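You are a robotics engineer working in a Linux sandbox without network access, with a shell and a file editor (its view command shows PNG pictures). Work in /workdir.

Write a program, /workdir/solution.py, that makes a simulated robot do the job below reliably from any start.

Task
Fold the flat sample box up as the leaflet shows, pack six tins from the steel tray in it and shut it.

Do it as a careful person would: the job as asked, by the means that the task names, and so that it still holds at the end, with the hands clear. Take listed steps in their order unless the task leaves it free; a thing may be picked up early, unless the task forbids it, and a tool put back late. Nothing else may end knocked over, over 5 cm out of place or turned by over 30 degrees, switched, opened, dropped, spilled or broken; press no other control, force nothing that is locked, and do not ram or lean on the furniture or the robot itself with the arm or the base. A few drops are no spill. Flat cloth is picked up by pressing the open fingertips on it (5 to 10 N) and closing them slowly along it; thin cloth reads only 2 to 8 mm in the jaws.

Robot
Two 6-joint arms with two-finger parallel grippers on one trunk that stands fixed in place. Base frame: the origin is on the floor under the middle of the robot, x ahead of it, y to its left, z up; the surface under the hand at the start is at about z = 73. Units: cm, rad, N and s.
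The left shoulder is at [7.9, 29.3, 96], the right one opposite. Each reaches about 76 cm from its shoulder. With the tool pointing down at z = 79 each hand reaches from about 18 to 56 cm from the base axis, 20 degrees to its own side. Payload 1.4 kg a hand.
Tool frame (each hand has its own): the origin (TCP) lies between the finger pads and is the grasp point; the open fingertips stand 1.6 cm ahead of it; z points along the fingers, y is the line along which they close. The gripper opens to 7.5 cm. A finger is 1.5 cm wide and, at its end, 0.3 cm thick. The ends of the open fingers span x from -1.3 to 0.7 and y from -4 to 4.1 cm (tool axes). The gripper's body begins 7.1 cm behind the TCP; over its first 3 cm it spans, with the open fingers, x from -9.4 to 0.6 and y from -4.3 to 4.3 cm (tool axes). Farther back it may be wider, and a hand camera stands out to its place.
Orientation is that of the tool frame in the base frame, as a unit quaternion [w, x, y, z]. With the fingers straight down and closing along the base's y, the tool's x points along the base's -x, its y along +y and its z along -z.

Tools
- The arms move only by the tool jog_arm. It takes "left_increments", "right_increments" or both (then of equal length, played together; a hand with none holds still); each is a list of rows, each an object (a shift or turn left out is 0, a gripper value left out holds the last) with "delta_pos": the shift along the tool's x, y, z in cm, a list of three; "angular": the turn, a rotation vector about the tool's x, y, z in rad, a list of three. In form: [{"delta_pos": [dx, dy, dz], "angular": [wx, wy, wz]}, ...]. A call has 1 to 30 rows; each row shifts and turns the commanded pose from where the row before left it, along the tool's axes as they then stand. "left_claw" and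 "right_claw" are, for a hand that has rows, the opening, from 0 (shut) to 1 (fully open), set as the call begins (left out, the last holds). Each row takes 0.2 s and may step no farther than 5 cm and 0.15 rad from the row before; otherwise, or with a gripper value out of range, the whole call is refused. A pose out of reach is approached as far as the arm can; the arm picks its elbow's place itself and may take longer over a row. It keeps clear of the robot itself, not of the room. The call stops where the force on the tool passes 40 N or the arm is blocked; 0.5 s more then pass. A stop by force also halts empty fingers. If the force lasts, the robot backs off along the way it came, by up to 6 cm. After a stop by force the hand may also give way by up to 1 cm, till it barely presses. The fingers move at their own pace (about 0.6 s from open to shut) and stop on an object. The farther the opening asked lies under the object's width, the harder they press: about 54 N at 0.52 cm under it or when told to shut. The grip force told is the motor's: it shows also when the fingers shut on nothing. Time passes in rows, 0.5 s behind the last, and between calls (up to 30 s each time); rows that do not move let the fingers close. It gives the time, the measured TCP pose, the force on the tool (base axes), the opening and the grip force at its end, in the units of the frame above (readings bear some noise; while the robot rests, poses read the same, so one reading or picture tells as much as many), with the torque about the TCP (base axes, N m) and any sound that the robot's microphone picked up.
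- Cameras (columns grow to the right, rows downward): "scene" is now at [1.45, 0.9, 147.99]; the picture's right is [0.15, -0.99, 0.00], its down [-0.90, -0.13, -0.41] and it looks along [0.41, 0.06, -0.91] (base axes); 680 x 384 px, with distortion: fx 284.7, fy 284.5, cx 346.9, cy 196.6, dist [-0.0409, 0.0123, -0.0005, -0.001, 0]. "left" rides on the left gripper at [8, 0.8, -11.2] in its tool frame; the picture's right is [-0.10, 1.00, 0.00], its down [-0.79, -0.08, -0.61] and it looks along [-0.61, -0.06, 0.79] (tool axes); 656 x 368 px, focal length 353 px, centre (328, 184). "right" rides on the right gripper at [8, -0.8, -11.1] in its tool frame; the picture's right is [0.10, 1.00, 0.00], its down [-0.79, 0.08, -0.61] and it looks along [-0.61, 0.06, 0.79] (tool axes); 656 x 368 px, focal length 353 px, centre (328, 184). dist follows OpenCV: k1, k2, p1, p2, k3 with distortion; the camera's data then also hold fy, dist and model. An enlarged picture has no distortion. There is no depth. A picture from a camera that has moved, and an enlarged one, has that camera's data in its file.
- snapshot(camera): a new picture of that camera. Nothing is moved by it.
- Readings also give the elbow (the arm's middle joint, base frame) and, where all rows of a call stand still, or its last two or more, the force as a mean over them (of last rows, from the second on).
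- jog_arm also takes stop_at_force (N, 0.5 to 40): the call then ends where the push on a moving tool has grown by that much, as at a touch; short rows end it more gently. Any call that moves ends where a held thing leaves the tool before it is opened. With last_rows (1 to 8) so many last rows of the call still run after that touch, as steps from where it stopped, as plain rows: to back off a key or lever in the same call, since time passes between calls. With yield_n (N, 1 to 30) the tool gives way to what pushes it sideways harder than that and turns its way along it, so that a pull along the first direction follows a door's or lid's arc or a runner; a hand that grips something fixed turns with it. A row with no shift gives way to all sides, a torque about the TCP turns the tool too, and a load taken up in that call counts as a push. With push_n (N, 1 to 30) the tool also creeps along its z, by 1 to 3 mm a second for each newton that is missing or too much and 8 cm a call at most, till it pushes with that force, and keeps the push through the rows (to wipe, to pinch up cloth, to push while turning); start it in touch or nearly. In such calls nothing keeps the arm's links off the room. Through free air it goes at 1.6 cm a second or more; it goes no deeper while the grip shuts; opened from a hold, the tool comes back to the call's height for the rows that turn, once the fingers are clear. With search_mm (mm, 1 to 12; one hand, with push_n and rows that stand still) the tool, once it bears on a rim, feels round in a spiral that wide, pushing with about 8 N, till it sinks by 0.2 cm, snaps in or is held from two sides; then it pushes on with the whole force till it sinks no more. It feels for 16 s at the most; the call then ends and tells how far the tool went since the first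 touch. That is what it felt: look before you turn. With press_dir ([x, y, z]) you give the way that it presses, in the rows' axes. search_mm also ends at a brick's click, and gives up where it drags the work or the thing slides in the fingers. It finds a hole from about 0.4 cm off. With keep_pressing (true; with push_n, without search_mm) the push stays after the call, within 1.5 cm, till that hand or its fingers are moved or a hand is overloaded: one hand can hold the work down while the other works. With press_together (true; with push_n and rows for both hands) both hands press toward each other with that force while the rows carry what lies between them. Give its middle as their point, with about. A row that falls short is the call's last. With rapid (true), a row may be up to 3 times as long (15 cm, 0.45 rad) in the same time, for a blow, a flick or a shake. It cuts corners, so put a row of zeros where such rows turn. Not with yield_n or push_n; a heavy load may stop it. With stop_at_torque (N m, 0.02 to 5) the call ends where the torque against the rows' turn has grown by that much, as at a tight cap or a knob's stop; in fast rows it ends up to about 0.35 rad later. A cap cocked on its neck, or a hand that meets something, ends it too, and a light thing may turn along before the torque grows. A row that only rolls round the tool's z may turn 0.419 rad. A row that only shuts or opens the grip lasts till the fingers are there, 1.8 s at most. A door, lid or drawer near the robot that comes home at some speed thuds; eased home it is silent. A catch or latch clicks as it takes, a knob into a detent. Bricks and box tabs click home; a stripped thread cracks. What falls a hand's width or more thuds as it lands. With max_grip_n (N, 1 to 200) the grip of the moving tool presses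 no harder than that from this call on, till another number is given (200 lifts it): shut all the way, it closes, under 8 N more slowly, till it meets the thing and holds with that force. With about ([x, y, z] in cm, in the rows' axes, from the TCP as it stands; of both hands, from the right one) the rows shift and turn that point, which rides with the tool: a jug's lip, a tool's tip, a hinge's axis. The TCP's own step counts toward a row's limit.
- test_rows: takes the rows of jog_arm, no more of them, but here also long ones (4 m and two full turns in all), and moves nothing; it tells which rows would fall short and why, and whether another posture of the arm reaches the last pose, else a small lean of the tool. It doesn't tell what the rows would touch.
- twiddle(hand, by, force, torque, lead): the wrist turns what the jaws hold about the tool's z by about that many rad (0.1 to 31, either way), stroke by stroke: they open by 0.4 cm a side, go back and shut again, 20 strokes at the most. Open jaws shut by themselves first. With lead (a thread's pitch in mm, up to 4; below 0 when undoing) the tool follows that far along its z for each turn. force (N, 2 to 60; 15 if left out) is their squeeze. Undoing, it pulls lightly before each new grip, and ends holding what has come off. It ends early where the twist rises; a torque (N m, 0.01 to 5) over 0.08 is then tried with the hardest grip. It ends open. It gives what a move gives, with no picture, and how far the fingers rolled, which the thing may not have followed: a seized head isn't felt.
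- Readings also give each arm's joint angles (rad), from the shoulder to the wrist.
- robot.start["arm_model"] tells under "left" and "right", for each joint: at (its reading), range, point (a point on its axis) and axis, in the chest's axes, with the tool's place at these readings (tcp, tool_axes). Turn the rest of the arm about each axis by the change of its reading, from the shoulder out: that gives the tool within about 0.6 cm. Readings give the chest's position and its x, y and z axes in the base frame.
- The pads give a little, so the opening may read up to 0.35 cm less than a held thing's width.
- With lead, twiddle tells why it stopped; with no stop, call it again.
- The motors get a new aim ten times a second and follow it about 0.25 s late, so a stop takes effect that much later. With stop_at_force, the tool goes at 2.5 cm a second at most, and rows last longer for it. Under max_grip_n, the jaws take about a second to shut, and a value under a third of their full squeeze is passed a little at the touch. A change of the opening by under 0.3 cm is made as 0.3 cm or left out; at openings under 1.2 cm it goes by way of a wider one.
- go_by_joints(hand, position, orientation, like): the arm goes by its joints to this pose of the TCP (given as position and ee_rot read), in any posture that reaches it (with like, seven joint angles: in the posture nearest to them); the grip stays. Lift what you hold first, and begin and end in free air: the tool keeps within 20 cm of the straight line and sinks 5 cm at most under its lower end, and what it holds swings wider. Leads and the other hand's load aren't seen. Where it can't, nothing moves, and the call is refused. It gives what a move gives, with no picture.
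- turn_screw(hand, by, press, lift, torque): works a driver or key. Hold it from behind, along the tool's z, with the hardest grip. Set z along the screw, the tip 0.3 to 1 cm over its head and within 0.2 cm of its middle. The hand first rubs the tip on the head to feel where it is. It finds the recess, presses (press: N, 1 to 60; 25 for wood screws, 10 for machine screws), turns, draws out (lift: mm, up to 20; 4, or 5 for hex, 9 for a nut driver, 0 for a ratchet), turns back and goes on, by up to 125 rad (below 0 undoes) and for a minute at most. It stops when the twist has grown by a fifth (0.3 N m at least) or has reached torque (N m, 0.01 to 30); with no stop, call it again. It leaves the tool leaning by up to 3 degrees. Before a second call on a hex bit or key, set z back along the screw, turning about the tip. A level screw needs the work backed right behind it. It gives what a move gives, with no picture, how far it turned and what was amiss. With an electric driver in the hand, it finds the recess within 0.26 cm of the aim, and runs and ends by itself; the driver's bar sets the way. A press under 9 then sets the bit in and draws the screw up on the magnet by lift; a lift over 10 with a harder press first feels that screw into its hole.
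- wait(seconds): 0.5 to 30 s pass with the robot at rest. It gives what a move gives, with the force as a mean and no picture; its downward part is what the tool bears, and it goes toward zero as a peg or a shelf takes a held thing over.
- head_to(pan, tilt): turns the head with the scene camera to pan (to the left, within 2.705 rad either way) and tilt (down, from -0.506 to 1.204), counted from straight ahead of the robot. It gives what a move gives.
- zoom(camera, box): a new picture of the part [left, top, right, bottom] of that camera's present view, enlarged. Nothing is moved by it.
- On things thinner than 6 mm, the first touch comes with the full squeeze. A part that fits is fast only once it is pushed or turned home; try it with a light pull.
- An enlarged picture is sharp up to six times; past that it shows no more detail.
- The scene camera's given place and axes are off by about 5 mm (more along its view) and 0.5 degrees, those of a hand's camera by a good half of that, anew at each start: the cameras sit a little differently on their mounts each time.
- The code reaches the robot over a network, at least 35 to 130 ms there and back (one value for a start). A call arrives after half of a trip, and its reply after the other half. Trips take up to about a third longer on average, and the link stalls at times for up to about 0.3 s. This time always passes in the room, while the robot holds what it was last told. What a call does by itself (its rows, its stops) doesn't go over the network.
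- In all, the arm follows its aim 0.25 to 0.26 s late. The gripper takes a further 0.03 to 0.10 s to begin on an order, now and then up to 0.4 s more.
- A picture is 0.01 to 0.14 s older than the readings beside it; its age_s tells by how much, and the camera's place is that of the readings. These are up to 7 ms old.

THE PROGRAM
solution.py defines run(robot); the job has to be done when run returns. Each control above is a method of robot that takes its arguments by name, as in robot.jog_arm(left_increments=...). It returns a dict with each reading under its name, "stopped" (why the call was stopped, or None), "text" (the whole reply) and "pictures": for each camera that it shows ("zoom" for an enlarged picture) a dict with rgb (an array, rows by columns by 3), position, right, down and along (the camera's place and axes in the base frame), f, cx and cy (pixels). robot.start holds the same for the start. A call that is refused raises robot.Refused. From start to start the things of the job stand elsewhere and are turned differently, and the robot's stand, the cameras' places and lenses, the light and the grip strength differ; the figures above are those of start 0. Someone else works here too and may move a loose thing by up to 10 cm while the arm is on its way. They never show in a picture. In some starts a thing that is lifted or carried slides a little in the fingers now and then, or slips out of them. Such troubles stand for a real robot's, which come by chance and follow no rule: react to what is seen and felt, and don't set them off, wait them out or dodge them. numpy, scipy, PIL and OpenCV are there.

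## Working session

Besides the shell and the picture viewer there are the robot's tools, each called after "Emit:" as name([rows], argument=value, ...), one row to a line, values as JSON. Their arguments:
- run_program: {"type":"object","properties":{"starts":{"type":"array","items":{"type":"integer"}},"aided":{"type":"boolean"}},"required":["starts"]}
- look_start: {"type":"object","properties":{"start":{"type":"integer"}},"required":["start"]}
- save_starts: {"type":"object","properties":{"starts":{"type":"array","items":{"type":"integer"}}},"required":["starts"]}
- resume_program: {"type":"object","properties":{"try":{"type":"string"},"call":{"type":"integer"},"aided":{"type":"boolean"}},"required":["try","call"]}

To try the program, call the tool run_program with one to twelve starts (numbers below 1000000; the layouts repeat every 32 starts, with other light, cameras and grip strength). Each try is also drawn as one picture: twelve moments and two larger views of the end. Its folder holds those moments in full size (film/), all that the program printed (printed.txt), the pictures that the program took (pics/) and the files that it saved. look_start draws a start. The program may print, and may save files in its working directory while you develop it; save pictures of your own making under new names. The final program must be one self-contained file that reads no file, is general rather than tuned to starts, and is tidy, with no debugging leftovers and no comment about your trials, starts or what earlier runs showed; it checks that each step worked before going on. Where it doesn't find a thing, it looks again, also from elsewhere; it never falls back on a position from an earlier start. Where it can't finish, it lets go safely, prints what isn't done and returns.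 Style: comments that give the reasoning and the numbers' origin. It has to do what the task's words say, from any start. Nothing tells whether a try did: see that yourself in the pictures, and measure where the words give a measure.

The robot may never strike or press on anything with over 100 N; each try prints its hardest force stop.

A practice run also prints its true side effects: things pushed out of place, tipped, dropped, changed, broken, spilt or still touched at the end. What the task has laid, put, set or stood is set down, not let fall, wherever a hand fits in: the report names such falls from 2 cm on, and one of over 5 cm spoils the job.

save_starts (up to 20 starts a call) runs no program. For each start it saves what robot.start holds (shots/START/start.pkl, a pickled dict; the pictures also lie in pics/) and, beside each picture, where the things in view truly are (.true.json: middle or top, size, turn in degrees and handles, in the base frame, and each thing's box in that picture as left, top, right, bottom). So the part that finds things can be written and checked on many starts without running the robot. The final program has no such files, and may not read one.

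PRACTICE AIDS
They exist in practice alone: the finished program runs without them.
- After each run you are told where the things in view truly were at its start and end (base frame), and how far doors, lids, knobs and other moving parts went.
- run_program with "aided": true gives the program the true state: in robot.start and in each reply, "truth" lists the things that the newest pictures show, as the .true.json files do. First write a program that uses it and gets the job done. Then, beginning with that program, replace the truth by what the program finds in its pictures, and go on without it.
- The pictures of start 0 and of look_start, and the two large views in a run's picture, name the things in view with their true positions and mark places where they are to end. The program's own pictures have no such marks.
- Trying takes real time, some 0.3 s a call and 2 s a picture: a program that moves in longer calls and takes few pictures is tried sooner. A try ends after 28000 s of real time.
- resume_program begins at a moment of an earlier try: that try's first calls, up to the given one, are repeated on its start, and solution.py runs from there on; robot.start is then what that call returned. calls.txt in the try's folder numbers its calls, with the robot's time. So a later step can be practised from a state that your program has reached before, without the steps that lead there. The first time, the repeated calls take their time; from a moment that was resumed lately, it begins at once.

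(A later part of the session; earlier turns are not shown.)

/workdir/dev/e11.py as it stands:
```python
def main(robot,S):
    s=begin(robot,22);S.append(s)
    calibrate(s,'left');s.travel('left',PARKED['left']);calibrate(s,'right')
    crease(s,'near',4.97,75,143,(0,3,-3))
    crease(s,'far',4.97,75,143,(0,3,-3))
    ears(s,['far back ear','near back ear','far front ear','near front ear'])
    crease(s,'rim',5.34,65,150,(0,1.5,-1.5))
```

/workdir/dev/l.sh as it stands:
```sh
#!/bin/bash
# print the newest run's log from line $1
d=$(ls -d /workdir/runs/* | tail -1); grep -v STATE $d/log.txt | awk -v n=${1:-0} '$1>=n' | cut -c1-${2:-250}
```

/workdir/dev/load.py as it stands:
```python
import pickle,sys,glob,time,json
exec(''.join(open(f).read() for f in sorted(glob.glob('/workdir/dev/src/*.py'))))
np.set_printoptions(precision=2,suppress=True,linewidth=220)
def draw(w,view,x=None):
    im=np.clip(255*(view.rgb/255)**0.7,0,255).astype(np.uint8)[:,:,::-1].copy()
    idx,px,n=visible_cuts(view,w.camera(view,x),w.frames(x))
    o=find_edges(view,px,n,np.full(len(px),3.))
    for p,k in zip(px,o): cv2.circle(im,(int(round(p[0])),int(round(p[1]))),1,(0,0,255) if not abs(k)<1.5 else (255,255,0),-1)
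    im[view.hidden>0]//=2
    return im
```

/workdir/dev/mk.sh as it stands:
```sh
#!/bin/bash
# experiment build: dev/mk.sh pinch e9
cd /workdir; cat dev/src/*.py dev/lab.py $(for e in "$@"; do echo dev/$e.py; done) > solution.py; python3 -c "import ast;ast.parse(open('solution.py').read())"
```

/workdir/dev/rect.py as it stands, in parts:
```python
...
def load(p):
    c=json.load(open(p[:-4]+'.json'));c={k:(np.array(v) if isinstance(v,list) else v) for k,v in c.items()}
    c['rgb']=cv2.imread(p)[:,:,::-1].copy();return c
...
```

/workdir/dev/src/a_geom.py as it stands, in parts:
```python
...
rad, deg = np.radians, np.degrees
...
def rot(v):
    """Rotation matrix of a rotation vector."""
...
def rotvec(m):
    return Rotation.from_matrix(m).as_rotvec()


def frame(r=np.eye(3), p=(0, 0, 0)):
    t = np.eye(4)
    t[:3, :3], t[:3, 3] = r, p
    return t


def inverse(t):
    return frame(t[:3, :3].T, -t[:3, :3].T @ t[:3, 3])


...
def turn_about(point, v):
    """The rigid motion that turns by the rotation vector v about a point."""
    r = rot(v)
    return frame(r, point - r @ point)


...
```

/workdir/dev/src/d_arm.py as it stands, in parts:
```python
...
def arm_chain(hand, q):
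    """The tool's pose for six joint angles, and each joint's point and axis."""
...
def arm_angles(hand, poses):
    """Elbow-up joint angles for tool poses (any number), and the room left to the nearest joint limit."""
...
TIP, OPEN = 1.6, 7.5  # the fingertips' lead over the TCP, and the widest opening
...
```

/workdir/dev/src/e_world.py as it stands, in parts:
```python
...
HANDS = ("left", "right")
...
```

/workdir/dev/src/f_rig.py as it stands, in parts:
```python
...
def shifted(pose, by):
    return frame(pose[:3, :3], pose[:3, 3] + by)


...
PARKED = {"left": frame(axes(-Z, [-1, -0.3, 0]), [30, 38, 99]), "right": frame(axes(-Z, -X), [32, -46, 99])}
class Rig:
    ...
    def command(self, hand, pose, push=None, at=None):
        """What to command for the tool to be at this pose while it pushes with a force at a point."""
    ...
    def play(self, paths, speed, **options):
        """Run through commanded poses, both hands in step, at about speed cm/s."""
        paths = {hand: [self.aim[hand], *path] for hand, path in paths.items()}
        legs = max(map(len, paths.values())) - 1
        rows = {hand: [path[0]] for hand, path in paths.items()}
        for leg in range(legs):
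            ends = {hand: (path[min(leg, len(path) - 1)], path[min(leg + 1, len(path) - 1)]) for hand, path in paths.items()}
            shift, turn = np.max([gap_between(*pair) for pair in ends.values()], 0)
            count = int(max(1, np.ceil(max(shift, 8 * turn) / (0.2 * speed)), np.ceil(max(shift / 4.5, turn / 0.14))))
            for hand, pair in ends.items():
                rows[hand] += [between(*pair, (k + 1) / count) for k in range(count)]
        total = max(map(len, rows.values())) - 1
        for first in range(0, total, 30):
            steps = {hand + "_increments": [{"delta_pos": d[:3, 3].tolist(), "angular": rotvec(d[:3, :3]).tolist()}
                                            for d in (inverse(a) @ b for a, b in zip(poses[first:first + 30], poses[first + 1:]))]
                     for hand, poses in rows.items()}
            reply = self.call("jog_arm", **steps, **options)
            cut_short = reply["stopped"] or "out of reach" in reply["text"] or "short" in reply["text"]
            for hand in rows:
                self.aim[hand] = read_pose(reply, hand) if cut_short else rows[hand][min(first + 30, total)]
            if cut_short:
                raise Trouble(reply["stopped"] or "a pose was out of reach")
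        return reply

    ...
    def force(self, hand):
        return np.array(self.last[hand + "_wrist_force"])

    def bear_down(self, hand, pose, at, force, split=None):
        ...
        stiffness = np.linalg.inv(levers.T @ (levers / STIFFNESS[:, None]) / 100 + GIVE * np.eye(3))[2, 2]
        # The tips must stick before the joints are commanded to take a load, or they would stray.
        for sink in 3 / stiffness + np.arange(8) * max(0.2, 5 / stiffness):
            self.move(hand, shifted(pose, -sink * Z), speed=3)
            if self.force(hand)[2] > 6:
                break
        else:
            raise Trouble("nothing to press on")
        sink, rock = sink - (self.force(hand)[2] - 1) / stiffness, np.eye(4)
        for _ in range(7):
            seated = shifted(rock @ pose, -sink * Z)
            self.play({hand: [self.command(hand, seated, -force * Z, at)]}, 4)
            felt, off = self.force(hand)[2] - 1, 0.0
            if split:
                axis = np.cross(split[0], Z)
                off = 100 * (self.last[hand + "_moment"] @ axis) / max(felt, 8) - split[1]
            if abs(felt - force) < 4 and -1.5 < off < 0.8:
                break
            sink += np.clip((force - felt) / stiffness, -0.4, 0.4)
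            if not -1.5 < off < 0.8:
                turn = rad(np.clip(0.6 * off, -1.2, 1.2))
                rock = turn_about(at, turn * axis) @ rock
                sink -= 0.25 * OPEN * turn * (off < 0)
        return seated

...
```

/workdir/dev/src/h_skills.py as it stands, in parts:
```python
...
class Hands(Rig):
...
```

```bash
cd /workdir; python3 - <<'E'
p='dev/src/f_rig.py';s=open(p).read()
a=s.index('        sink, rock = sink -');b=s.index('        return seated')
s=s[:a]+'''        sink, rock = sink - (self.force(hand)[2] - 1) / stiffness, 0.0
        axis = np.cross(split[0], Z) if split else X
        for _ in range(7):
            seated = shifted(turn_about(at, rock * axis) @ pose, -sink * Z)
            self.play({hand: [self.command(hand, seated, -force * Z, at)]}, 4)
            felt = self.force(hand)[2] - 1
            off = 100 * (self.last[hand + "_moment"] @ axis) / max(felt, 8) - split[1] if split else 0.0
            # Beyond the table's edge the second tip never bears; 2.4 degrees put it well below the card.
            turn = 0.0 if -1.5 < off < 0.8 else np.clip(rock + rad(np.clip(0.6 * off, -1.2, 1.2)), -0.07, 0.042) - rock
            if abs(felt - force) < 4 and abs(turn) < 0.003:
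                break
            sink += np.clip((force - felt) / stiffness, -0.4, 0.4) - 0.25 * OPEN * min(turn, 0)
            rock += turn
'''+s[b:]
s=s.replace('''            cut_short = reply["stopped"] or "out of reach" in reply["text"] or "short" in reply["text"]
''','''            cut_short = reply["stopped"] or "out of reach" in reply["text"]
''')
open(p,'w').write(s)
E
sed -i 's/begin(robot,22)/begin(robot,25)/' dev/e11.py; dev/mk.sh e10 e11
```

```text
(no output)
```

Emit:
run_program(starts=[10], aided=true)

```text
start 10: the program crashed; ended at 251 s after 193 calls; force stops 0; side effects: none; picture: runs/029_start10/film.png
truly, at the start (base frame, cm): flat sample box middle [38.3, -23.4, 73.1], turned -177.0 degrees; tin middle [41.4, 8.4, 74.5], turned 61.0 degrees; flat sample box inside top [38.3, -23.5, 73.3], turned -177.0 degrees; tin middle [51.5, 12.2, 74.5], turned 38.0 degrees; tin middle [37.7, 18.5, 74.5], turned 130.0 degrees; tin middle [48.3, 5.3, 74.5], turned 15.0 degrees; tin middle [44.6, 15.3, 74.5], turned 84.0 degrees; tin middle [34.5, 11.6, 74.5], turned 107.0 degrees; flat sample box front wall middle [37.8, -13.3, 73.1], turned to -0.0 degrees (shut 90.0, open 0.0); flat sample box wall top middle [37.7, -10.5, 73.1], turned to -0.0 degrees (shut 90.0, open 0.0); flat sample box inner wall middle [37.5, -7.7, 73.1], turned to -0.0 degrees (shut 90.0, open 0.0); flat sample box right front ear middle [25.7, -13.8, 73.1], turned to -0.0 degrees (shut 90.0, open 0.0); flat sample box right side middle [26.2, -24.0, 73.1], turned to 0.0 degrees (shut 90.0, open 0.0); flat sample box left front ear middle [49.9, -12.5, 73.1], turned to -0.0 degrees (shut 90.0, open 0.0); flat sample box left side middle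 [50.4, -22.8, 73.1], turned to 0.0 degrees (shut 90.0, open 0.0); flat sample box back wall middle [38.8, -33.5, 73.1], turned to -0.0 degrees (shut 90.0, open 0.0)
truly, at the end (base frame, cm): flat sample box middle [38.9, -25.2, 73.1], turned -176.0 degrees; tin middle [41.4, 8.4, 74.5], turned 61.0 degrees; flat sample box inside top [39.0, -25.3, 73.3], turned -176.0 degrees; tin middle [48.3, 5.3, 74.5], turned 15.0 degrees; tin middle [34.5, 11.6, 74.5], turned 107.0 degrees; flat sample box left side middle [49.3, -24.5, 75.5], turned to 72.7 degrees (shut 90.0, open 0.0); flat sample box inner wall middle [38.0, -9.5, 73.2], turned to -0.1 degrees (shut 90.0, open 0.0); flat sample box wall top middle [38.1, -12.3, 73.2], turned to -0.1 degrees (shut 90.0, open 0.0); flat sample box front wall middle [38.3, -15.1, 73.2], turned to 0.2 degrees (shut 90.0, open 0.0); flat sample box left front ear middle [48.7, -14.3, 75.5], turned to -0.6 degrees (shut 90.0, open 0.0); flat sample box left back ear middle [50.0, -34.6, 75.5], turned to -0.6 degrees (shut 90.0, open 0.0); flat sample box right front ear middle [27.8, -15.6, 75.4], turned to -1.0 degrees (shut 90.0, open 0.0); flat sample box back wall middle [39.6, -35.3, 73.2], turned to 0.0 degrees (shut 90.0, open 0.0); flat sample box right side middle [28.5, -25.8, 75.5], turned to 70.6 degrees (shut 90.0, open 0.0); steel tray middle [43.0, 11.9, 73.6], turned 65.0 degrees; flat sample box left lid wing middle [51.2, -44.5, 73.2], turned to 0.1 degrees (shut 90.0, open 0.0)
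truly, parts that move: flat sample box front wall turns from 90 (shut) to 0 (open) degrees: -0 at the start, -0 to 0.9 on the way, 0.2 at the end; flat sample box wall top turns from 90 (shut) to 0 (open) degrees: -0 at the start, -0.1 to -0 on the way, -0.1 at the end; flat sample box inner wall turns from 90 (shut) to 0 (open) degrees: -0 at the start, -0.1 to -0 on the way, -0.1 at the end; flat sample box right front ear turns from 90 (shut) to 0 (open) degrees: -0 at the start, -1.3 to -0 on the way, -1 at the end; flat sample box right side turns from 90 (shut) to 0 (open) degrees: 0 at the start, 0 to 134.4 on the way, 70.6 at the end; flat sample box left front ear turns from 90 (shut) to 0 (open) degrees: -0 at the start, -4.2 to 0.3 on the way, -0.6 at the end; flat sample box left side turns from 90 (shut) to 0 (open) degrees: 0 at the start, 0 to 137 on the way, 72.7 at the end; flat sample box back wall turns from 90 (shut) to 0 (open) degrees: -0 at the start, -0 to 0.2 on the way, 0 at the end
Traceback (most recent call last):
  File "solution.py", line 1189, in run
    try: main(robot,S)
         ~~~~^^^^^^^^^
  File "solution.py", line 1218, in main
    ears(s,['far back ear','near back ear','far front ear','near front ear'])
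    ~~~~^^^^^^^^^^^^^^^^^^^^^^^^^^^^^^^^^^^^^^^^^^^^^^^^^^^^^^^^^^^^^^^^^^^^^
  File "solution.py", line 1210, in ears
    s.hold(OTHER[h],place,16)
    ~~~~~~^^^^^^^^^^^^^^^^^^^
  File "solution.py", line 1084, in hold
    self.travel(hand, shifted(self.world.box() @ place, 3 * Z), 0)
    ~~~~~~~~~~~^^^^^^^^^^^^^^^^^^^^^^^^^^^^^^^^^^^^^^^^^^^^^^^^^^^
  File "solution.py", line 920, in travel
    self.move(hand, [*poses[:-1][1::2], poses[-1]], speed=22, opening=opening)
    ~~~~~~~~~^^^^^^^^^^^^^^^^^^^^^^^^^^^^^^^^^^^^^^^^^^^^^^^^^^^^^^^^^^^^^^^^^
  File "solution.py", line 829, in move
    return self.play({hand: [self.command(hand, pose, push) for pose in np.reshape(poses, (-1, 4, 4))]}, speed, **options)
           ~~~~~~~~~^^^^^^^^^^^^^^^^^^^^^^^^^^^^^^^^^^^^^^^^^^^^^^^^^^^^^^^^^^^^^^^^^^^^^^^^^^^^^^^^^^^^^^^^^^^^^^^^^^^^^^
  File "solution.py", line 1148, in play
    try: return _play(s,paths,speed,**kw)
                ~~~~~^^^^^^^^^^^^^^^^^^^^
  File "solution.py", line 822, in play
    raise Trouble(reply["stopped"] or "a pose was out of reach")
<run_path>.Trouble: a pose was out of reach
```

```bash
cd /workdir; dev/l.sh 17 170 | head -75
```

```text
17 LOOK cal True 123/124 box 37.8,-22.8,-0.0,0.0,-0.0,3.0 true 38.3,-23.4,3.0 {}
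17 offsets 0.6,0.3,-0.3,1.9,0.4,0.7
17 PLAN near ('right', 0, -1, 0, np.float64(2.1), '-2,7,0,6,7,9,14,7,21,22,7,32,30,7,44')
18 r tip -11.3,-0.1,1.8 z 0.04,0.00,-1.00 e -0.0,-0.1,0.1 F 2,-2,-0 M 0.05,0.01,0.04 w 7.49 0
19 LOOK check True 52/63 box 38.2,-22.9,0.0,-0.0,-0.0,3.3 true 38.3,-23.4,3.0 {}
20 r tip -11.3,-0.0,0.9 z 0.04,0.00,-1.00 e -0.0,0.0,0.2 F -1,1,2 M 0.02,0.03,-0.02 w 7.49 0
21 r tip -11.3,0.1,0.3 z 0.04,0.00,-1.00 e -0.1,0.1,0.2 F -1,-0,3 M -0.00,-0.04,-0.02 w 7.49 0
22 r tip -11.4,0.1,0.2 z 0.03,0.01,-1.00 e -0.1,0.1,0.3 F -6,-3,17 M -0.09,-0.63,-0.21 w 7.46 0
23 r tip -12.1,-0.1,-0.0 z 0.02,0.00,-1.00 e 2.6,1.7,0.8 F 2,-0,22 M 0.12,-0.86,-0.00 w 7.49 0
24 r tip -12.2,-0.1,-0.2 z 0.02,0.00,-1.00 e 2.7,1.8,0.8 F 1,-1,24 M 0.12,-0.95,-0.03 w 7.49 0
25 r tip -12.2,-0.1,-0.3 z 0.04,0.00,-1.00 e 3.0,1.8,0.8 F -1,-1,33 M -0.05,-1.40,-0.10 w 7.49 0
26 r tip -12.2,-0.1,-0.2 z 0.04,0.00,-1.00 e 3.0,1.7,0.7 F 2,1,22 M 0.16,-0.87,-0.04 w 7.49 0
27 r tip -11.9,-0.2,-0.2 z 0.06,-0.00,-1.00 e 3.2,1.7,0.8 F 3,2,22 M 0.06,-0.49,0.02 w 6.94 12
28 r tip -10.5,-0.2,1.5 z -0.46,-0.01,-0.89 e -3.3,1.4,2.2 F -0,2,24 M -0.08,-0.41,-0.05 w 6.11 6
29 LOOK peek None  box 38.2,-22.9,0.0,-0.0,-0.0,3.3 true 38.4,-23.4,3.0 {'near': (42, 41.5)}
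30 r tip -11.5,-0.2,1.9 z -0.42,-0.01,-0.91 e -1.4,0.3,0.7 F 3,0,6 M -0.02,-0.16,0.04 w 7.23 0
31 r tip -11.2,0.1,7.0 z -0.08,0.00,-1.00 e 0.0,0.1,-0.0 F 1,-1,-3 M 0.06,-0.07,0.03 w 7.49 0
32 LOOK free True 94/97 box 38.2,-22.8,0.0,-0.0,-0.0,3.3 true 38.6,-23.4,3.0 {'near': (16, 16.2)}
32 PLAN near ('right', 0, -1, 0, np.float64(2.1), '2,7,16,12,7,35,22,6,49,32,6,63,42,6,78')
33 r tip -11.2,0.1,3.5 z -0.03,0.00,-1.00 e -0.0,0.1,0.1 F -0,-1,2 M 0.04,0.03,0.02 w 7.49 0
34 LOOK check True 69/71 box 38.3,-22.7,0.0,-0.0,-0.0,3.3 true 38.6,-23.4,3.0 {'near': (16, 16.2)}
35 r tip -11.3,-0.0,1.2 z -0.04,0.00,-1.00 e -0.1,0.0,0.1 F -1,-0,2 M 0.04,0.06,0.00 w 7.49 0
36 r tip -11.3,0.0,0.5 z -0.04,0.00,-1.00 e -0.1,0.1,0.1 F -1,-2,9 M -0.02,-0.22,-0.03 w 7.49 0
37 r tip -11.9,-0.2,0.4 z -0.05,-0.01,-1.00 e 1.6,1.5,0.7 F 2,0,17 M 0.13,-0.69,0.01 w 7.49 0
38 r tip -12.0,-0.2,0.2 z -0.05,-0.01,-1.00 e 1.5,1.5,0.7 F -1,2,24 M -0.02,-0.97,-0.08 w 7.49 0
39 r tip -11.6,-0.2,0.3 z -0.05,-0.01,-1.00 e 1.8,1.5,0.7 F -1,0,23 M -0.01,-0.82,0.01 w 6.82 13
40 r tip -9.7,-0.5,1.5 z -0.67,-0.03,-0.75 e -5.1,0.8,3.9 F -4,0,20 M 0.09,0.11,-0.03 w 4.45 6
41 LOOK peek None  box 38.3,-22.7,0.0,-0.0,-0.0,3.3 true 40.1,-23.6,3.0 {'near': (55, 55.3)}
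42 r tip -10.3,-0.4,2.1 z -0.63,-0.02,-0.77 e -2.1,0.1,1.5 F 2,1,0 M -0.01,0.06,0.07 w 5.6 0
43 r tip -11.4,-0.2,7.0 z -0.07,-0.00,-1.00 e -0.1,-0.2,-0.0 F 0,-0,-3 M -0.00,-0.05,-0.01 w 7.49 0
44 LOOK free True 73/78 box 39.7,-23.0,0.0,-0.0,0.0,3.1 true 40.1,-23.6,3.0 {'near': (28, 28.6)}
44 PLAN near ('right', 0, -1, 0, np.float64(2.5), '2,7,28,40,4,100,40,2,130')
45 r tip -11.0,-0.2,4.4 z -0.04,-0.00,-1.00 e -0.1,-0.1,0.1 F -3,1,2 M -0.01,0.01,-0.03 w 7.49 0
46 LOOK check True 56/65 box 39.8,-23.0,0.0,-0.0,-0.0,3.0 true 40.1,-23.6,3.0 {'near': (28, 28.6)}
47 r tip -11.0,-0.2,1.2 z -0.04,-0.00,-1.00 e -0.1,-0.1,0.2 F -0,1,3 M -0.05,0.07,-0.04 w 7.49 0
48 r tip -11.0,-0.1,0.5 z -0.04,0.00,-1.00 e -0.1,-0.1,0.2 F -2,-0,9 M -0.07,-0.20,-0.08 w 7.49 0
49 r tip -11.2,-0.2,0.4 z -0.05,-0.01,-1.00 e 1.1,0.9,0.5 F -1,-0,20 M -0.04,-0.77,-0.03 w 7.49 0
50 r tip -9.3,-0.2,1.9 z -0.65,-0.01,-0.76 e -3.6,0.7,3.0 F -4,-0,12 M 0.04,-0.05,-0.09 w 5.25 4
51 r tip -9.1,-0.4,1.6 z -0.68,-0.02,-0.73 e -4.5,0.5,3.6 F -6,-0,16 M -0.14,-0.10,-0.12 w 4.32 13
52 LOOK peek None  box 39.8,-23.0,0.0,-0.0,-0.0,3.0 true 42.2,-23.8,2.0 {'near': (62, 61.9)}
53 r tip -9.8,-0.4,1.9 z -0.60,-0.02,-0.80 e -1.8,0.1,1.2 F 3,-0,6 M -0.02,-0.07,0.08 w 5.47 0
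54 r tip -10.9,-0.1,7.0 z -0.07,-0.00,-1.00 e -0.1,-0.0,-0.1 F 1,1,-4 M -0.04,-0.02,0.01 w 7.46 0
55 LOOK free True 67/73 box 41.8,-23.2,0.0,-0.0,-0.0,2.2 true 42.1,-23.8,2.0 {'near': (35, 35.5)}
55 PLAN near ('right', 0, -1, 0, np.float64(2.8), '2,7,35,40,5,100,40,2,130')
56 r tip -10.6,-0.1,4.9 z -0.04,-0.00,-1.00 e -0.0,-0.0,0.1 F -4,1,1 M -0.01,0.07,0.01 w 7.46 0
57 LOOK check True 58/63 box 41.8,-23.3,0.0,-0.0,-0.0,1.8 true 42.1,-23.8,2.0 {'near': (35, 35.5)}
58 r tip -10.6,-0.0,1.2 z -0.03,-0.00,-1.00 e -0.0,0.0,0.2 F -0,1,2 M 0.02,0.01,0.01 w 7.46 0
59 r tip -10.7,-0.1,0.5 z -0.04,-0.00,-1.00 e -0.1,-0.1,0.2 F -1,1,5 M -0.05,-0.09,0.02 w 7.46 0
60 r tip -10.7,-0.0,0.5 z -0.04,0.00,-1.00 e -0.1,0.0,0.3 F -4,-1,11 M -0.08,-0.39,-0.05 w 7.42 0
61 r tip -11.0,-0.1,0.4 z -0.05,0.00,-1.00 e 1.1,1.1,0.7 F -0,-2,17 M 0.07,-0.68,-0.05 w 7.42 0
62 r tip -9.2,-0.1,1.9 z -0.66,-0.01,-0.75 e -3.6,0.8,3.0 F -7,0,11 M 0.03,0.11,-0.02 w 5.12 5
63 r tip -9.3,-0.2,2.1 z -0.70,-0.01,-0.71 e -4.8,0.7,4.1 F 2,2,13 M -0.13,0.36,0.00 w 3.81 7
64 LOOK peek None  box 41.8,-23.3,0.0,-0.0,-0.0,1.8 true 42.2,-23.9,2.0 {'near': (90, 90.3)}
65 r tip -9.4,-0.3,1.8 z -0.61,-0.02,-0.80 e -2.0,0.3,1.4 F 3,0,4 M -0.07,0.01,0.04 w 4.96 0
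66 r tip -10.7,0.1,7.0 z -0.08,0.00,-1.00 e -0.1,0.1,0.0 F 1,0,-3 M 0.04,-0.03,0.03 w 7.46 0
67 LOOK free True 67/69 box 43.4,-23.3,-0.0,0.0,0.0,2.0 true 43.8,-23.9,2.0 {'near': (45, 44.8)}
67 PLAN near ('right', 0, -1, 0, np.float64(3.4), '2,7,45,40,5,100,40,3,130')
68 r tip -10.1,-0.0,5.7 z -0.04,0.00,-1.00 e -0.0,0.0,0.3 F -4,0,1 M -0.01,0.00,-0.04 w 7.46 0
69 LOOK check True 59/62 box 43.5,-23.3,-0.0,0.0,-0.0,1.7 true 43.8,-23.9,2.0 {'near': (45, 44.8)}
70 r tip -10.1,-0.0,1.1 z -0.04,0.00,-1.00 e 0.1,0.0,0.0 F -0,-0,3 M -0.03,0.03,0.03 w 7.46 0
71 r tip -10.0,0.0,0.5 z -0.03,0.00,-1.00 e -0.0,0.1,0.2 F -2,-1,6 M -0.03,-0.19,-0.04 w 7.46 0
72 r tip -10.0,0.0,0.5 z -0.03,0.01,-1.00 e -0.0,0.1,0.3 F -3,-1,11 M -0.08,-0.27,-0.10 w 7.42 0
73 r tip -10.3,-0.1,0.4 z -0.05,0.00,-1.00 e 1.2,1.0,0.7 F -0,0,18 M -0.05,-0.63,-0.03 w 7.46 0
74 r tip -8.2,-0.0,1.7 z -0.64,-0.00,-0.77 e -2.9,0.8,2.7 F -5,0,14 M -0.01,-0.05,-0.07 w 4.7 0
75 r tip -7.5,-0.2,0.9 z -0.65,-0.01,-0.76 e -3.3,0.6,2.9 F 3,0,11 M -0.02,0.13,-0.03 w 2.4 0
76 LOOK peek None  box 43.5,-23.3,-0.0,0.0,-0.0,1.7 true 43.7,-23.9,2.0 {'near': (129, 128.9)}
77 r tip -8.1,-0.2,1.4 z -0.60,-0.01,-0.80 e -1.8,0.3,1.5 F 3,-0,6 M 0.01,0.02,0.01 w 3.58 0
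78 r tip -10.1,-0.1,6.9 z -0.08,0.00,-1.00 e -0.1,0.0,-0.2 F -1,1,-3 M 0.02,-0.03,0.06 w 7.46 0
79 LOOK free True 66/69 box 43.4,-23.3,0.0,-0.0,-0.0,2.0 true 43.7,-23.9,2.0 {'near': (64, 63.9)}
79 PLAN near ('right', 0, -1, 0, np.float64(4.7), '2,7,64,32,6,92,32,4,122,28,3,143')
80 r tip -8.8,0.0,6.5 z -0.04,0.00,-1.00 e -0.1,0.1,0.1 F 2,0,-1 M -0.04,0.05,0.00 w 7.46 0
81 LOOK check True 68/70 box 43.4,-23.3,0.0,-0.0,-0.0,2.0 true 43.7,-23.9,2.0 {'near': (64, 63.9)}
82 r tip -8.8,0.1,1.1 z -0.03,0.00,-1.00 e -0.2,0.1,0.0 F -0,-1,2 M 0.04,0.05,0.04 w 7.46 0
83 r tip -8.8,0.0,0.5 z -0.03,0.00,-1.00 e -0.2,0.1,0.2 F -2,-1,7 M 0.00,-0.15,-0.06 w 7.46 0
84 r tip -9.1,-0.0,0.4 z -0.05,-0.01,-1.00 e 1.1,1.1,0.7 F -2,-1,18 M 0.04,-0.64,0.01 w 7.46 0
```

```bash
cd /workdir; dev/l.sh 84 330 | grep -E "PLAN|peek|free|TEXT|MARK" | sed -e 's/box [^ ]* //' | cut -c1-330; dev/l.sh 190 400
```

```text
88 LOOK peek None  true 43.7,-24.0,2.0 {'near': (134, 133.5)}
91 LOOK free True 70/72 true 43.8,-24.0,2.0 {'near': (69, 68.3)}
91 PLAN near ('right', 0, -1, 0, np.float64(5.1), '2,7,69,32,7,92,32,4,122,28,3,143')
100 LOOK peek None  true 43.8,-24.0,2.0 {'near': (134, 134.4)}
103 LOOK free True 68/73 true 43.8,-24.0,2.0 {'near': (72, 71.8)}
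103 MARK near
103 PLAN far ('right', 0, 1, 0, np.float64(2.1), '-2,7,0,6,7,9,14,7,21,22,7,32,30,7,44')
117 LOOK peek None  true 43.9,-24.0,2.0 {'far': (44, 44.1), 'near': (72, 71.7)}
120 LOOK free True 76/78 true 43.7,-24.0,2.0 {'far': (18, 17.8), 'near': (72, None)}
120 PLAN far ('right', 0, 1, 0, np.float64(2.2), '2,7,18,12,7,37,22,6,51,32,6,66,42,6,80')
129 LOOK peek None  true 43.0,-24.2,2.0 {'far': (67, 67.0), 'near': (72, 71.3)}
132 LOOK free True 49/55 true 42.7,-24.2,2.0 {'far': (34, 33.7), 'near': (72, None)}
132 PLAN far ('right', 0, 1, 0, np.float64(2.8), '2,7,34,40,5,100,40,2,130')
141 LOOK peek None  true 40.4,-24.7,2.0 {'far': (61, 61.2), 'near': (72, None)}
144 LOOK free True 45/51 true 40.4,-24.7,2.0 {'far': (35, 35.5), 'near': (72, None)}
144 PLAN far ('right', 0, 1, 0, np.float64(2.8), '2,7,35,40,5,100,40,2,130')
153 LOOK peek None  true 39.3,-24.9,4.0 {'far': (100, 99.5), 'near': (71, 70.7)}
156 LOOK free True 48/49 true 39.3,-25.0,4.0 {'far': (49, 48.7), 'near': (71, None)}
156 PLAN far ('right', 0, 1, 0, np.float64(3.6), '2,7,49,40,5,100,40,3,130')
164 LOOK peek None  true 39.3,-25.0,4.0 {'far': (130, 130.4), 'near': (71, 70.7), 'near back ear': (-2, None)}
167 LOOK free True 51/51 true 39.3,-25.0,4.0 {'far': (65, 64.7), 'near': (71, 70.7), 'near back ear': (-2, None)}
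167 PLAN far ('right', 0, 1, 0, np.float64(4.8), '2,7,65,32,7,92,32,4,122,28,3,143')
176 LOOK peek None  true 39.2,-25.1,4.0 {'far': (135, 135.2), 'near': (71, 70.6), 'near back ear': (-2, None)}
179 LOOK free True 49/50 true 39.0,-25.1,4.0 {'far': (69, 69.0), 'near': (71, 70.6), 'near back ear': (-2, None)}
179 PLAN far ('right', 0, 1, 0, np.float64(5.1), '2,7,69,32,7,92,32,5,122,28,3,143')
189 LOOK peek None  true 39.0,-25.2,4.0 {'far': (137, 137.0), 'far front ear': (-4, -4.2), 'far back ear': (-4, -4.2), 'near': (71, 70.6), 'near back ear': (-2, None)}
192 LOOK free True 47/51 true 38.9,-25.2,4.0 {'far': (73, 72.7), 'near': (70, 70.6), 'near back ear': (-2, None)}
192 MARK far
192 PLAN far back ear right -0.00,0.00,-1.00 0.07,1.00,0.00 hold -4.3,16.0,1.9 -0.00,0.00,-1.00
193 TEXT ['left hand out of reach, approached as far as the arm can: row 18 (row 18: the arm would meet the other arm; short by 3.7 cm and 0.017 rad)']
190 r tip 6.8,-0.0,1.4 z 0.42,-0.01,-0.91 e 1.8,0.5,1.2 F 1,0,4 M 0.03,0.01,0.05 w 4.45 0
191 r tip 8.2,0.0,6.9 z 0.07,0.00,-1.00 e -0.1,0.0,-0.2 F 0,-0,-4 M 0.03,-0.06,-0.04 w 7.46 0
192 LOOK free True 47/51 box 38.5,-24.6,-0.0,-0.0,-0.0,3.8 true 38.9,-25.2,4.0 {'far': (73, 72.7), 'near': (70, 70.6), 'near back ear': (-2, None)}
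192 MARK far
192 PLAN far back ear right -0.00,0.00,-1.00 0.07,1.00,0.00 hold -4.3,16.0,1.9 -0.00,0.00,-1.00
193 TEXT ['left hand out of reach, approached as far as the arm can: row 18 (row 18: the arm would meet the other arm; short by 3.7 cm and 0.017 rad)']
193 l tip -2.2,18.5,5.1 z -0.00,0.00,-1.00 e 0.0,0.0,0.0 F 2,-3,1 M 0.03,0.07,-0.02 w 0.0 42
```

```bash
cd /workdir; cat > dev/e12.py <<'E'
def rows_of(ps): return [{"delta_pos":d[:3,3].tolist(),"angular":rotvec(d[:3,:3]).tolist()} for d in (inverse(a)@b for a,b in zip(ps,ps[1:]))]
def main(robot,S):
    s=Hands(robot);s.play({h:[PARKED[h]] for h in HANDS},20);rng=np.random.default_rng(0);out=[]
    def rp(h,p):
        for _ in range(200):
            t=rng.uniform(0,45);b=rng.uniform(0,6.3)
            T=frame(rot(rad(t)*np.array([np.cos(b),np.sin(b),0]))@rot(Z*rng.uniform(-3.1,3.1))@np.diag([-1.,1,-1]),p)
            if arm_angles(h,T)[1]>0.15: return T
    def via(h,T):
        a,b=arm_angles(h,np.array([s.aim[h],T]))[0];return [arm_chain(h,a+t*(b-a))[0] for t in (0.25,0.5,0.75)]+[T]
    while len(out)<170:
        R=rp('right',[rng.uniform(30,50),rng.uniform(-25,-5),rng.uniform(75,82)])
        if R is None: continue
        d=rot(Z*rng.uniform(-0.9,0.9))@Y;L=rp('left',R[:3,3]+32*d+[0,0,rng.uniform(-4,4)])
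        if L is None: continue
        ps=[shifted(L,-k*1.0*d) for k in range(1,27)]
        if arm_angles('left',np.array(ps))[1].min()<0.05: continue
        Ls=[s.aim['left']]+via('left',L)+ps;Rs=[s.aim['right']]+via('right',R)+[R]*26
        try: r=robot.test_rows(left_increments=rows_of(Ls),right_increments=rows_of(Rs))['text']
        except robot.Refused as e: r='REF '+str(e)
        out.append(('two',Ls,Rs,r))
    while len(out)<290:
        p=np.array([38,rng.uniform(-50,5),rng.uniform(74,84)]);R=rp('right',p)
        if R is None: continue
        ps=[shifted(R,-k*1.0*X) for k in range(1,27)]
        Rs=[s.aim['right']]+via('right',R)+ps
        try: r=robot.test_rows(right_increments=rows_of(Rs))['text']
        except robot.Refused as e: r='REF '+str(e)
        out.append(('one',None,Rs,r))
    pickle.dump(out,open('tests.pkl','wb'))
E
dev/mk.sh e12
```

```text
(no output)
```

Emit:
run_program(starts=[10], aided=true)

```text
start 10: the program ran to its end; ended at 37 s after 291 calls; force stops 0; side effects: none; picture: runs/030_start10/film.png
truly, at the start (base frame, cm): flat sample box middle [38.3, -23.4, 73.1], turned -177.0 degrees; tin middle [41.4, 8.4, 74.5], turned 61.0 degrees; flat sample box inside top [38.3, -23.5, 73.3], turned -177.0 degrees; tin middle [51.5, 12.2, 74.5], turned 38.0 degrees; tin middle [37.7, 18.5, 74.5], turned 130.0 degrees; tin middle [48.3, 5.3, 74.5], turned 15.0 degrees; tin middle [44.6, 15.3, 74.5], turned 84.0 degrees; tin middle [34.5, 11.6, 74.5], turned 107.0 degrees; flat sample box front wall middle [37.8, -13.3, 73.1], turned to -0.0 degrees (shut 90.0, open 0.0); flat sample box wall top middle [37.7, -10.5, 73.1], turned to -0.0 degrees (shut 90.0, open 0.0); flat sample box inner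 wall middle [37.5, -7.7, 73.1], turned to -0.0 degrees (shut 90.0, open 0.0); flat sample box right front ear middle [25.7, -13.8, 73.1], turned to -0.0 degrees (shut 90.0, open 0.0); flat sample box right side middle [26.2, -24.0, 73.1], turned to 0.0 degrees (shut 90.0, open 0.0); flat sample box left front ear middle [49.9, -12.5, 73.1], turned to -0.0 degrees (shut 90.0, open 0.0); flat sample box left side middle [50.4, -22.8, 73.1], turned to 0.0 degrees (shut 90.0, open 0.0); flat sample box back wall middle [38.8, -33.5, 73.1], turned to -0.0 degrees (shut 90.0, open 0.0)
truly, at the end (base frame, cm): flat sample box middle [38.3, -23.4, 73.1], turned -177.0 degrees; tin middle [41.4, 8.4, 74.5], turned 61.0 degrees; flat sample box inside top [38.3, -23.5, 73.3], turned -177.0 degrees; tin middle [51.5, 12.2, 74.5], turned 38.0 degrees; tin middle [37.7, 18.5, 74.5], turned 130.0 degrees; tin middle [48.3, 5.3, 74.5], turned 15.0 degrees; tin middle [44.6, 15.3, 74.5], turned 84.0 degrees; tin middle [34.5, 11.6, 74.5], turned 107.0 degrees; flat sample box right lid wing middle [28.3, -43.9, 73.1], turned to 0.0 degrees (shut 90.0, open 0.0); flat sample box lid middle [39.3, -43.1, 73.1], turned to 0.0 degrees (shut 90.0, open 0.0); flat sample box lid flap middle [39.8, -52.2, 73.1], turned to 0.0 degrees (shut 90.0, open 0.0); flat sample box right back ear middle [26.8, -34.0, 73.1], turned to 0.0 degrees (shut 90.0, open 0.0); flat sample box back wall middle [38.8, -33.5, 73.1], turned to -0.0 degrees (shut 90.0, open 0.0); flat sample box left lid wing middle [50.4, -42.8, 73.1], turned to 0.0 degrees (shut 90.0, open 0.0); flat sample box right side middle [26.2, -24.0, 73.1], turned to 0.0 degrees (shut 90.0, open 0.0); flat sample box left back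 ear middle [50.9, -32.8, 73.1], turned to 0.0 degrees (shut 90.0, open 0.0)
truly, parts that move: flat sample box front wall turns from 90 (shut) to 0 (open) degrees: -0 at the start, -0 to -0 on the way, -0 at the end; flat sample box wall top turns from 90 (shut) to 0 (open) degrees: -0 at the start, -0 to -0 on the way, -0 at the end; flat sample box inner wall turns from 90 (shut) to 0 (open) degrees: -0 at the start, -0 to -0 on the way, -0 at the end; flat sample box right front ear turns from 90 (shut) to 0 (open) degrees: -0 at the start, -0 to -0 on the way, -0 at the end; flat sample box right side turns from 90 (shut) to 0 (open) degrees: 0 at the start, 0 to 0 on the way, 0 at the end; flat sample box left front ear turns from 90 (shut) to 0 (open) degrees: -0 at the start, -0 to -0 on the way, -0 at the end; flat sample box left side turns from 90 (shut) to 0 (open) degrees: 0 at the start, 0 to 0 on the way, 0 at the end; flat sample box back wall turns from 90 (shut) to 0 (open) degrees: -0 at the start, -0 to -0 on the way, -0 at the end
```

```bash
cd /workdir; python3 -c "
import pickle
o=pickle.load(open('runs/030_start10/tests.pkl','rb'))
for k in (0,1,2,170,171,172): print(o[k][3][:900]);print()"
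```

```text
every row is in reach

left hand would fall short: row 4, 5, 6, 7, 8, 9, 10, 11, 12, 13, 14, 15, 16, 22, 23, 24, 25, 26, 27, 28, 29, 30 (row 4: the arm would meet the robot's body; short by 6.9 cm and 0.611 rad; another posture of the arm reaches the last pose)

left hand would fall short: row 23, 24, 25, 26, 27, 28, 29, 30 (row 23: the arm would meet the other arm; short by 0.7 cm and 0.0 rad; another posture of the arm reaches the last pose)

right hand would fall short: row 23, 24, 25, 26, 27, 28, 29, 30 (row 23: the arm would meet the robot's body; short by 0.5 cm and 0.0 rad; no clear posture reaches the last pose from here)

every row is in reach

right hand would fall short: row 16, 17, 18, 19, 20, 21, 22, 23, 24, 25, 26, 27, 28, 29, 30 (row 16: the arm would meet the robot's body; short by 1.3 cm and 0.0 rad; no clear posture reaches the last pose from here)
```

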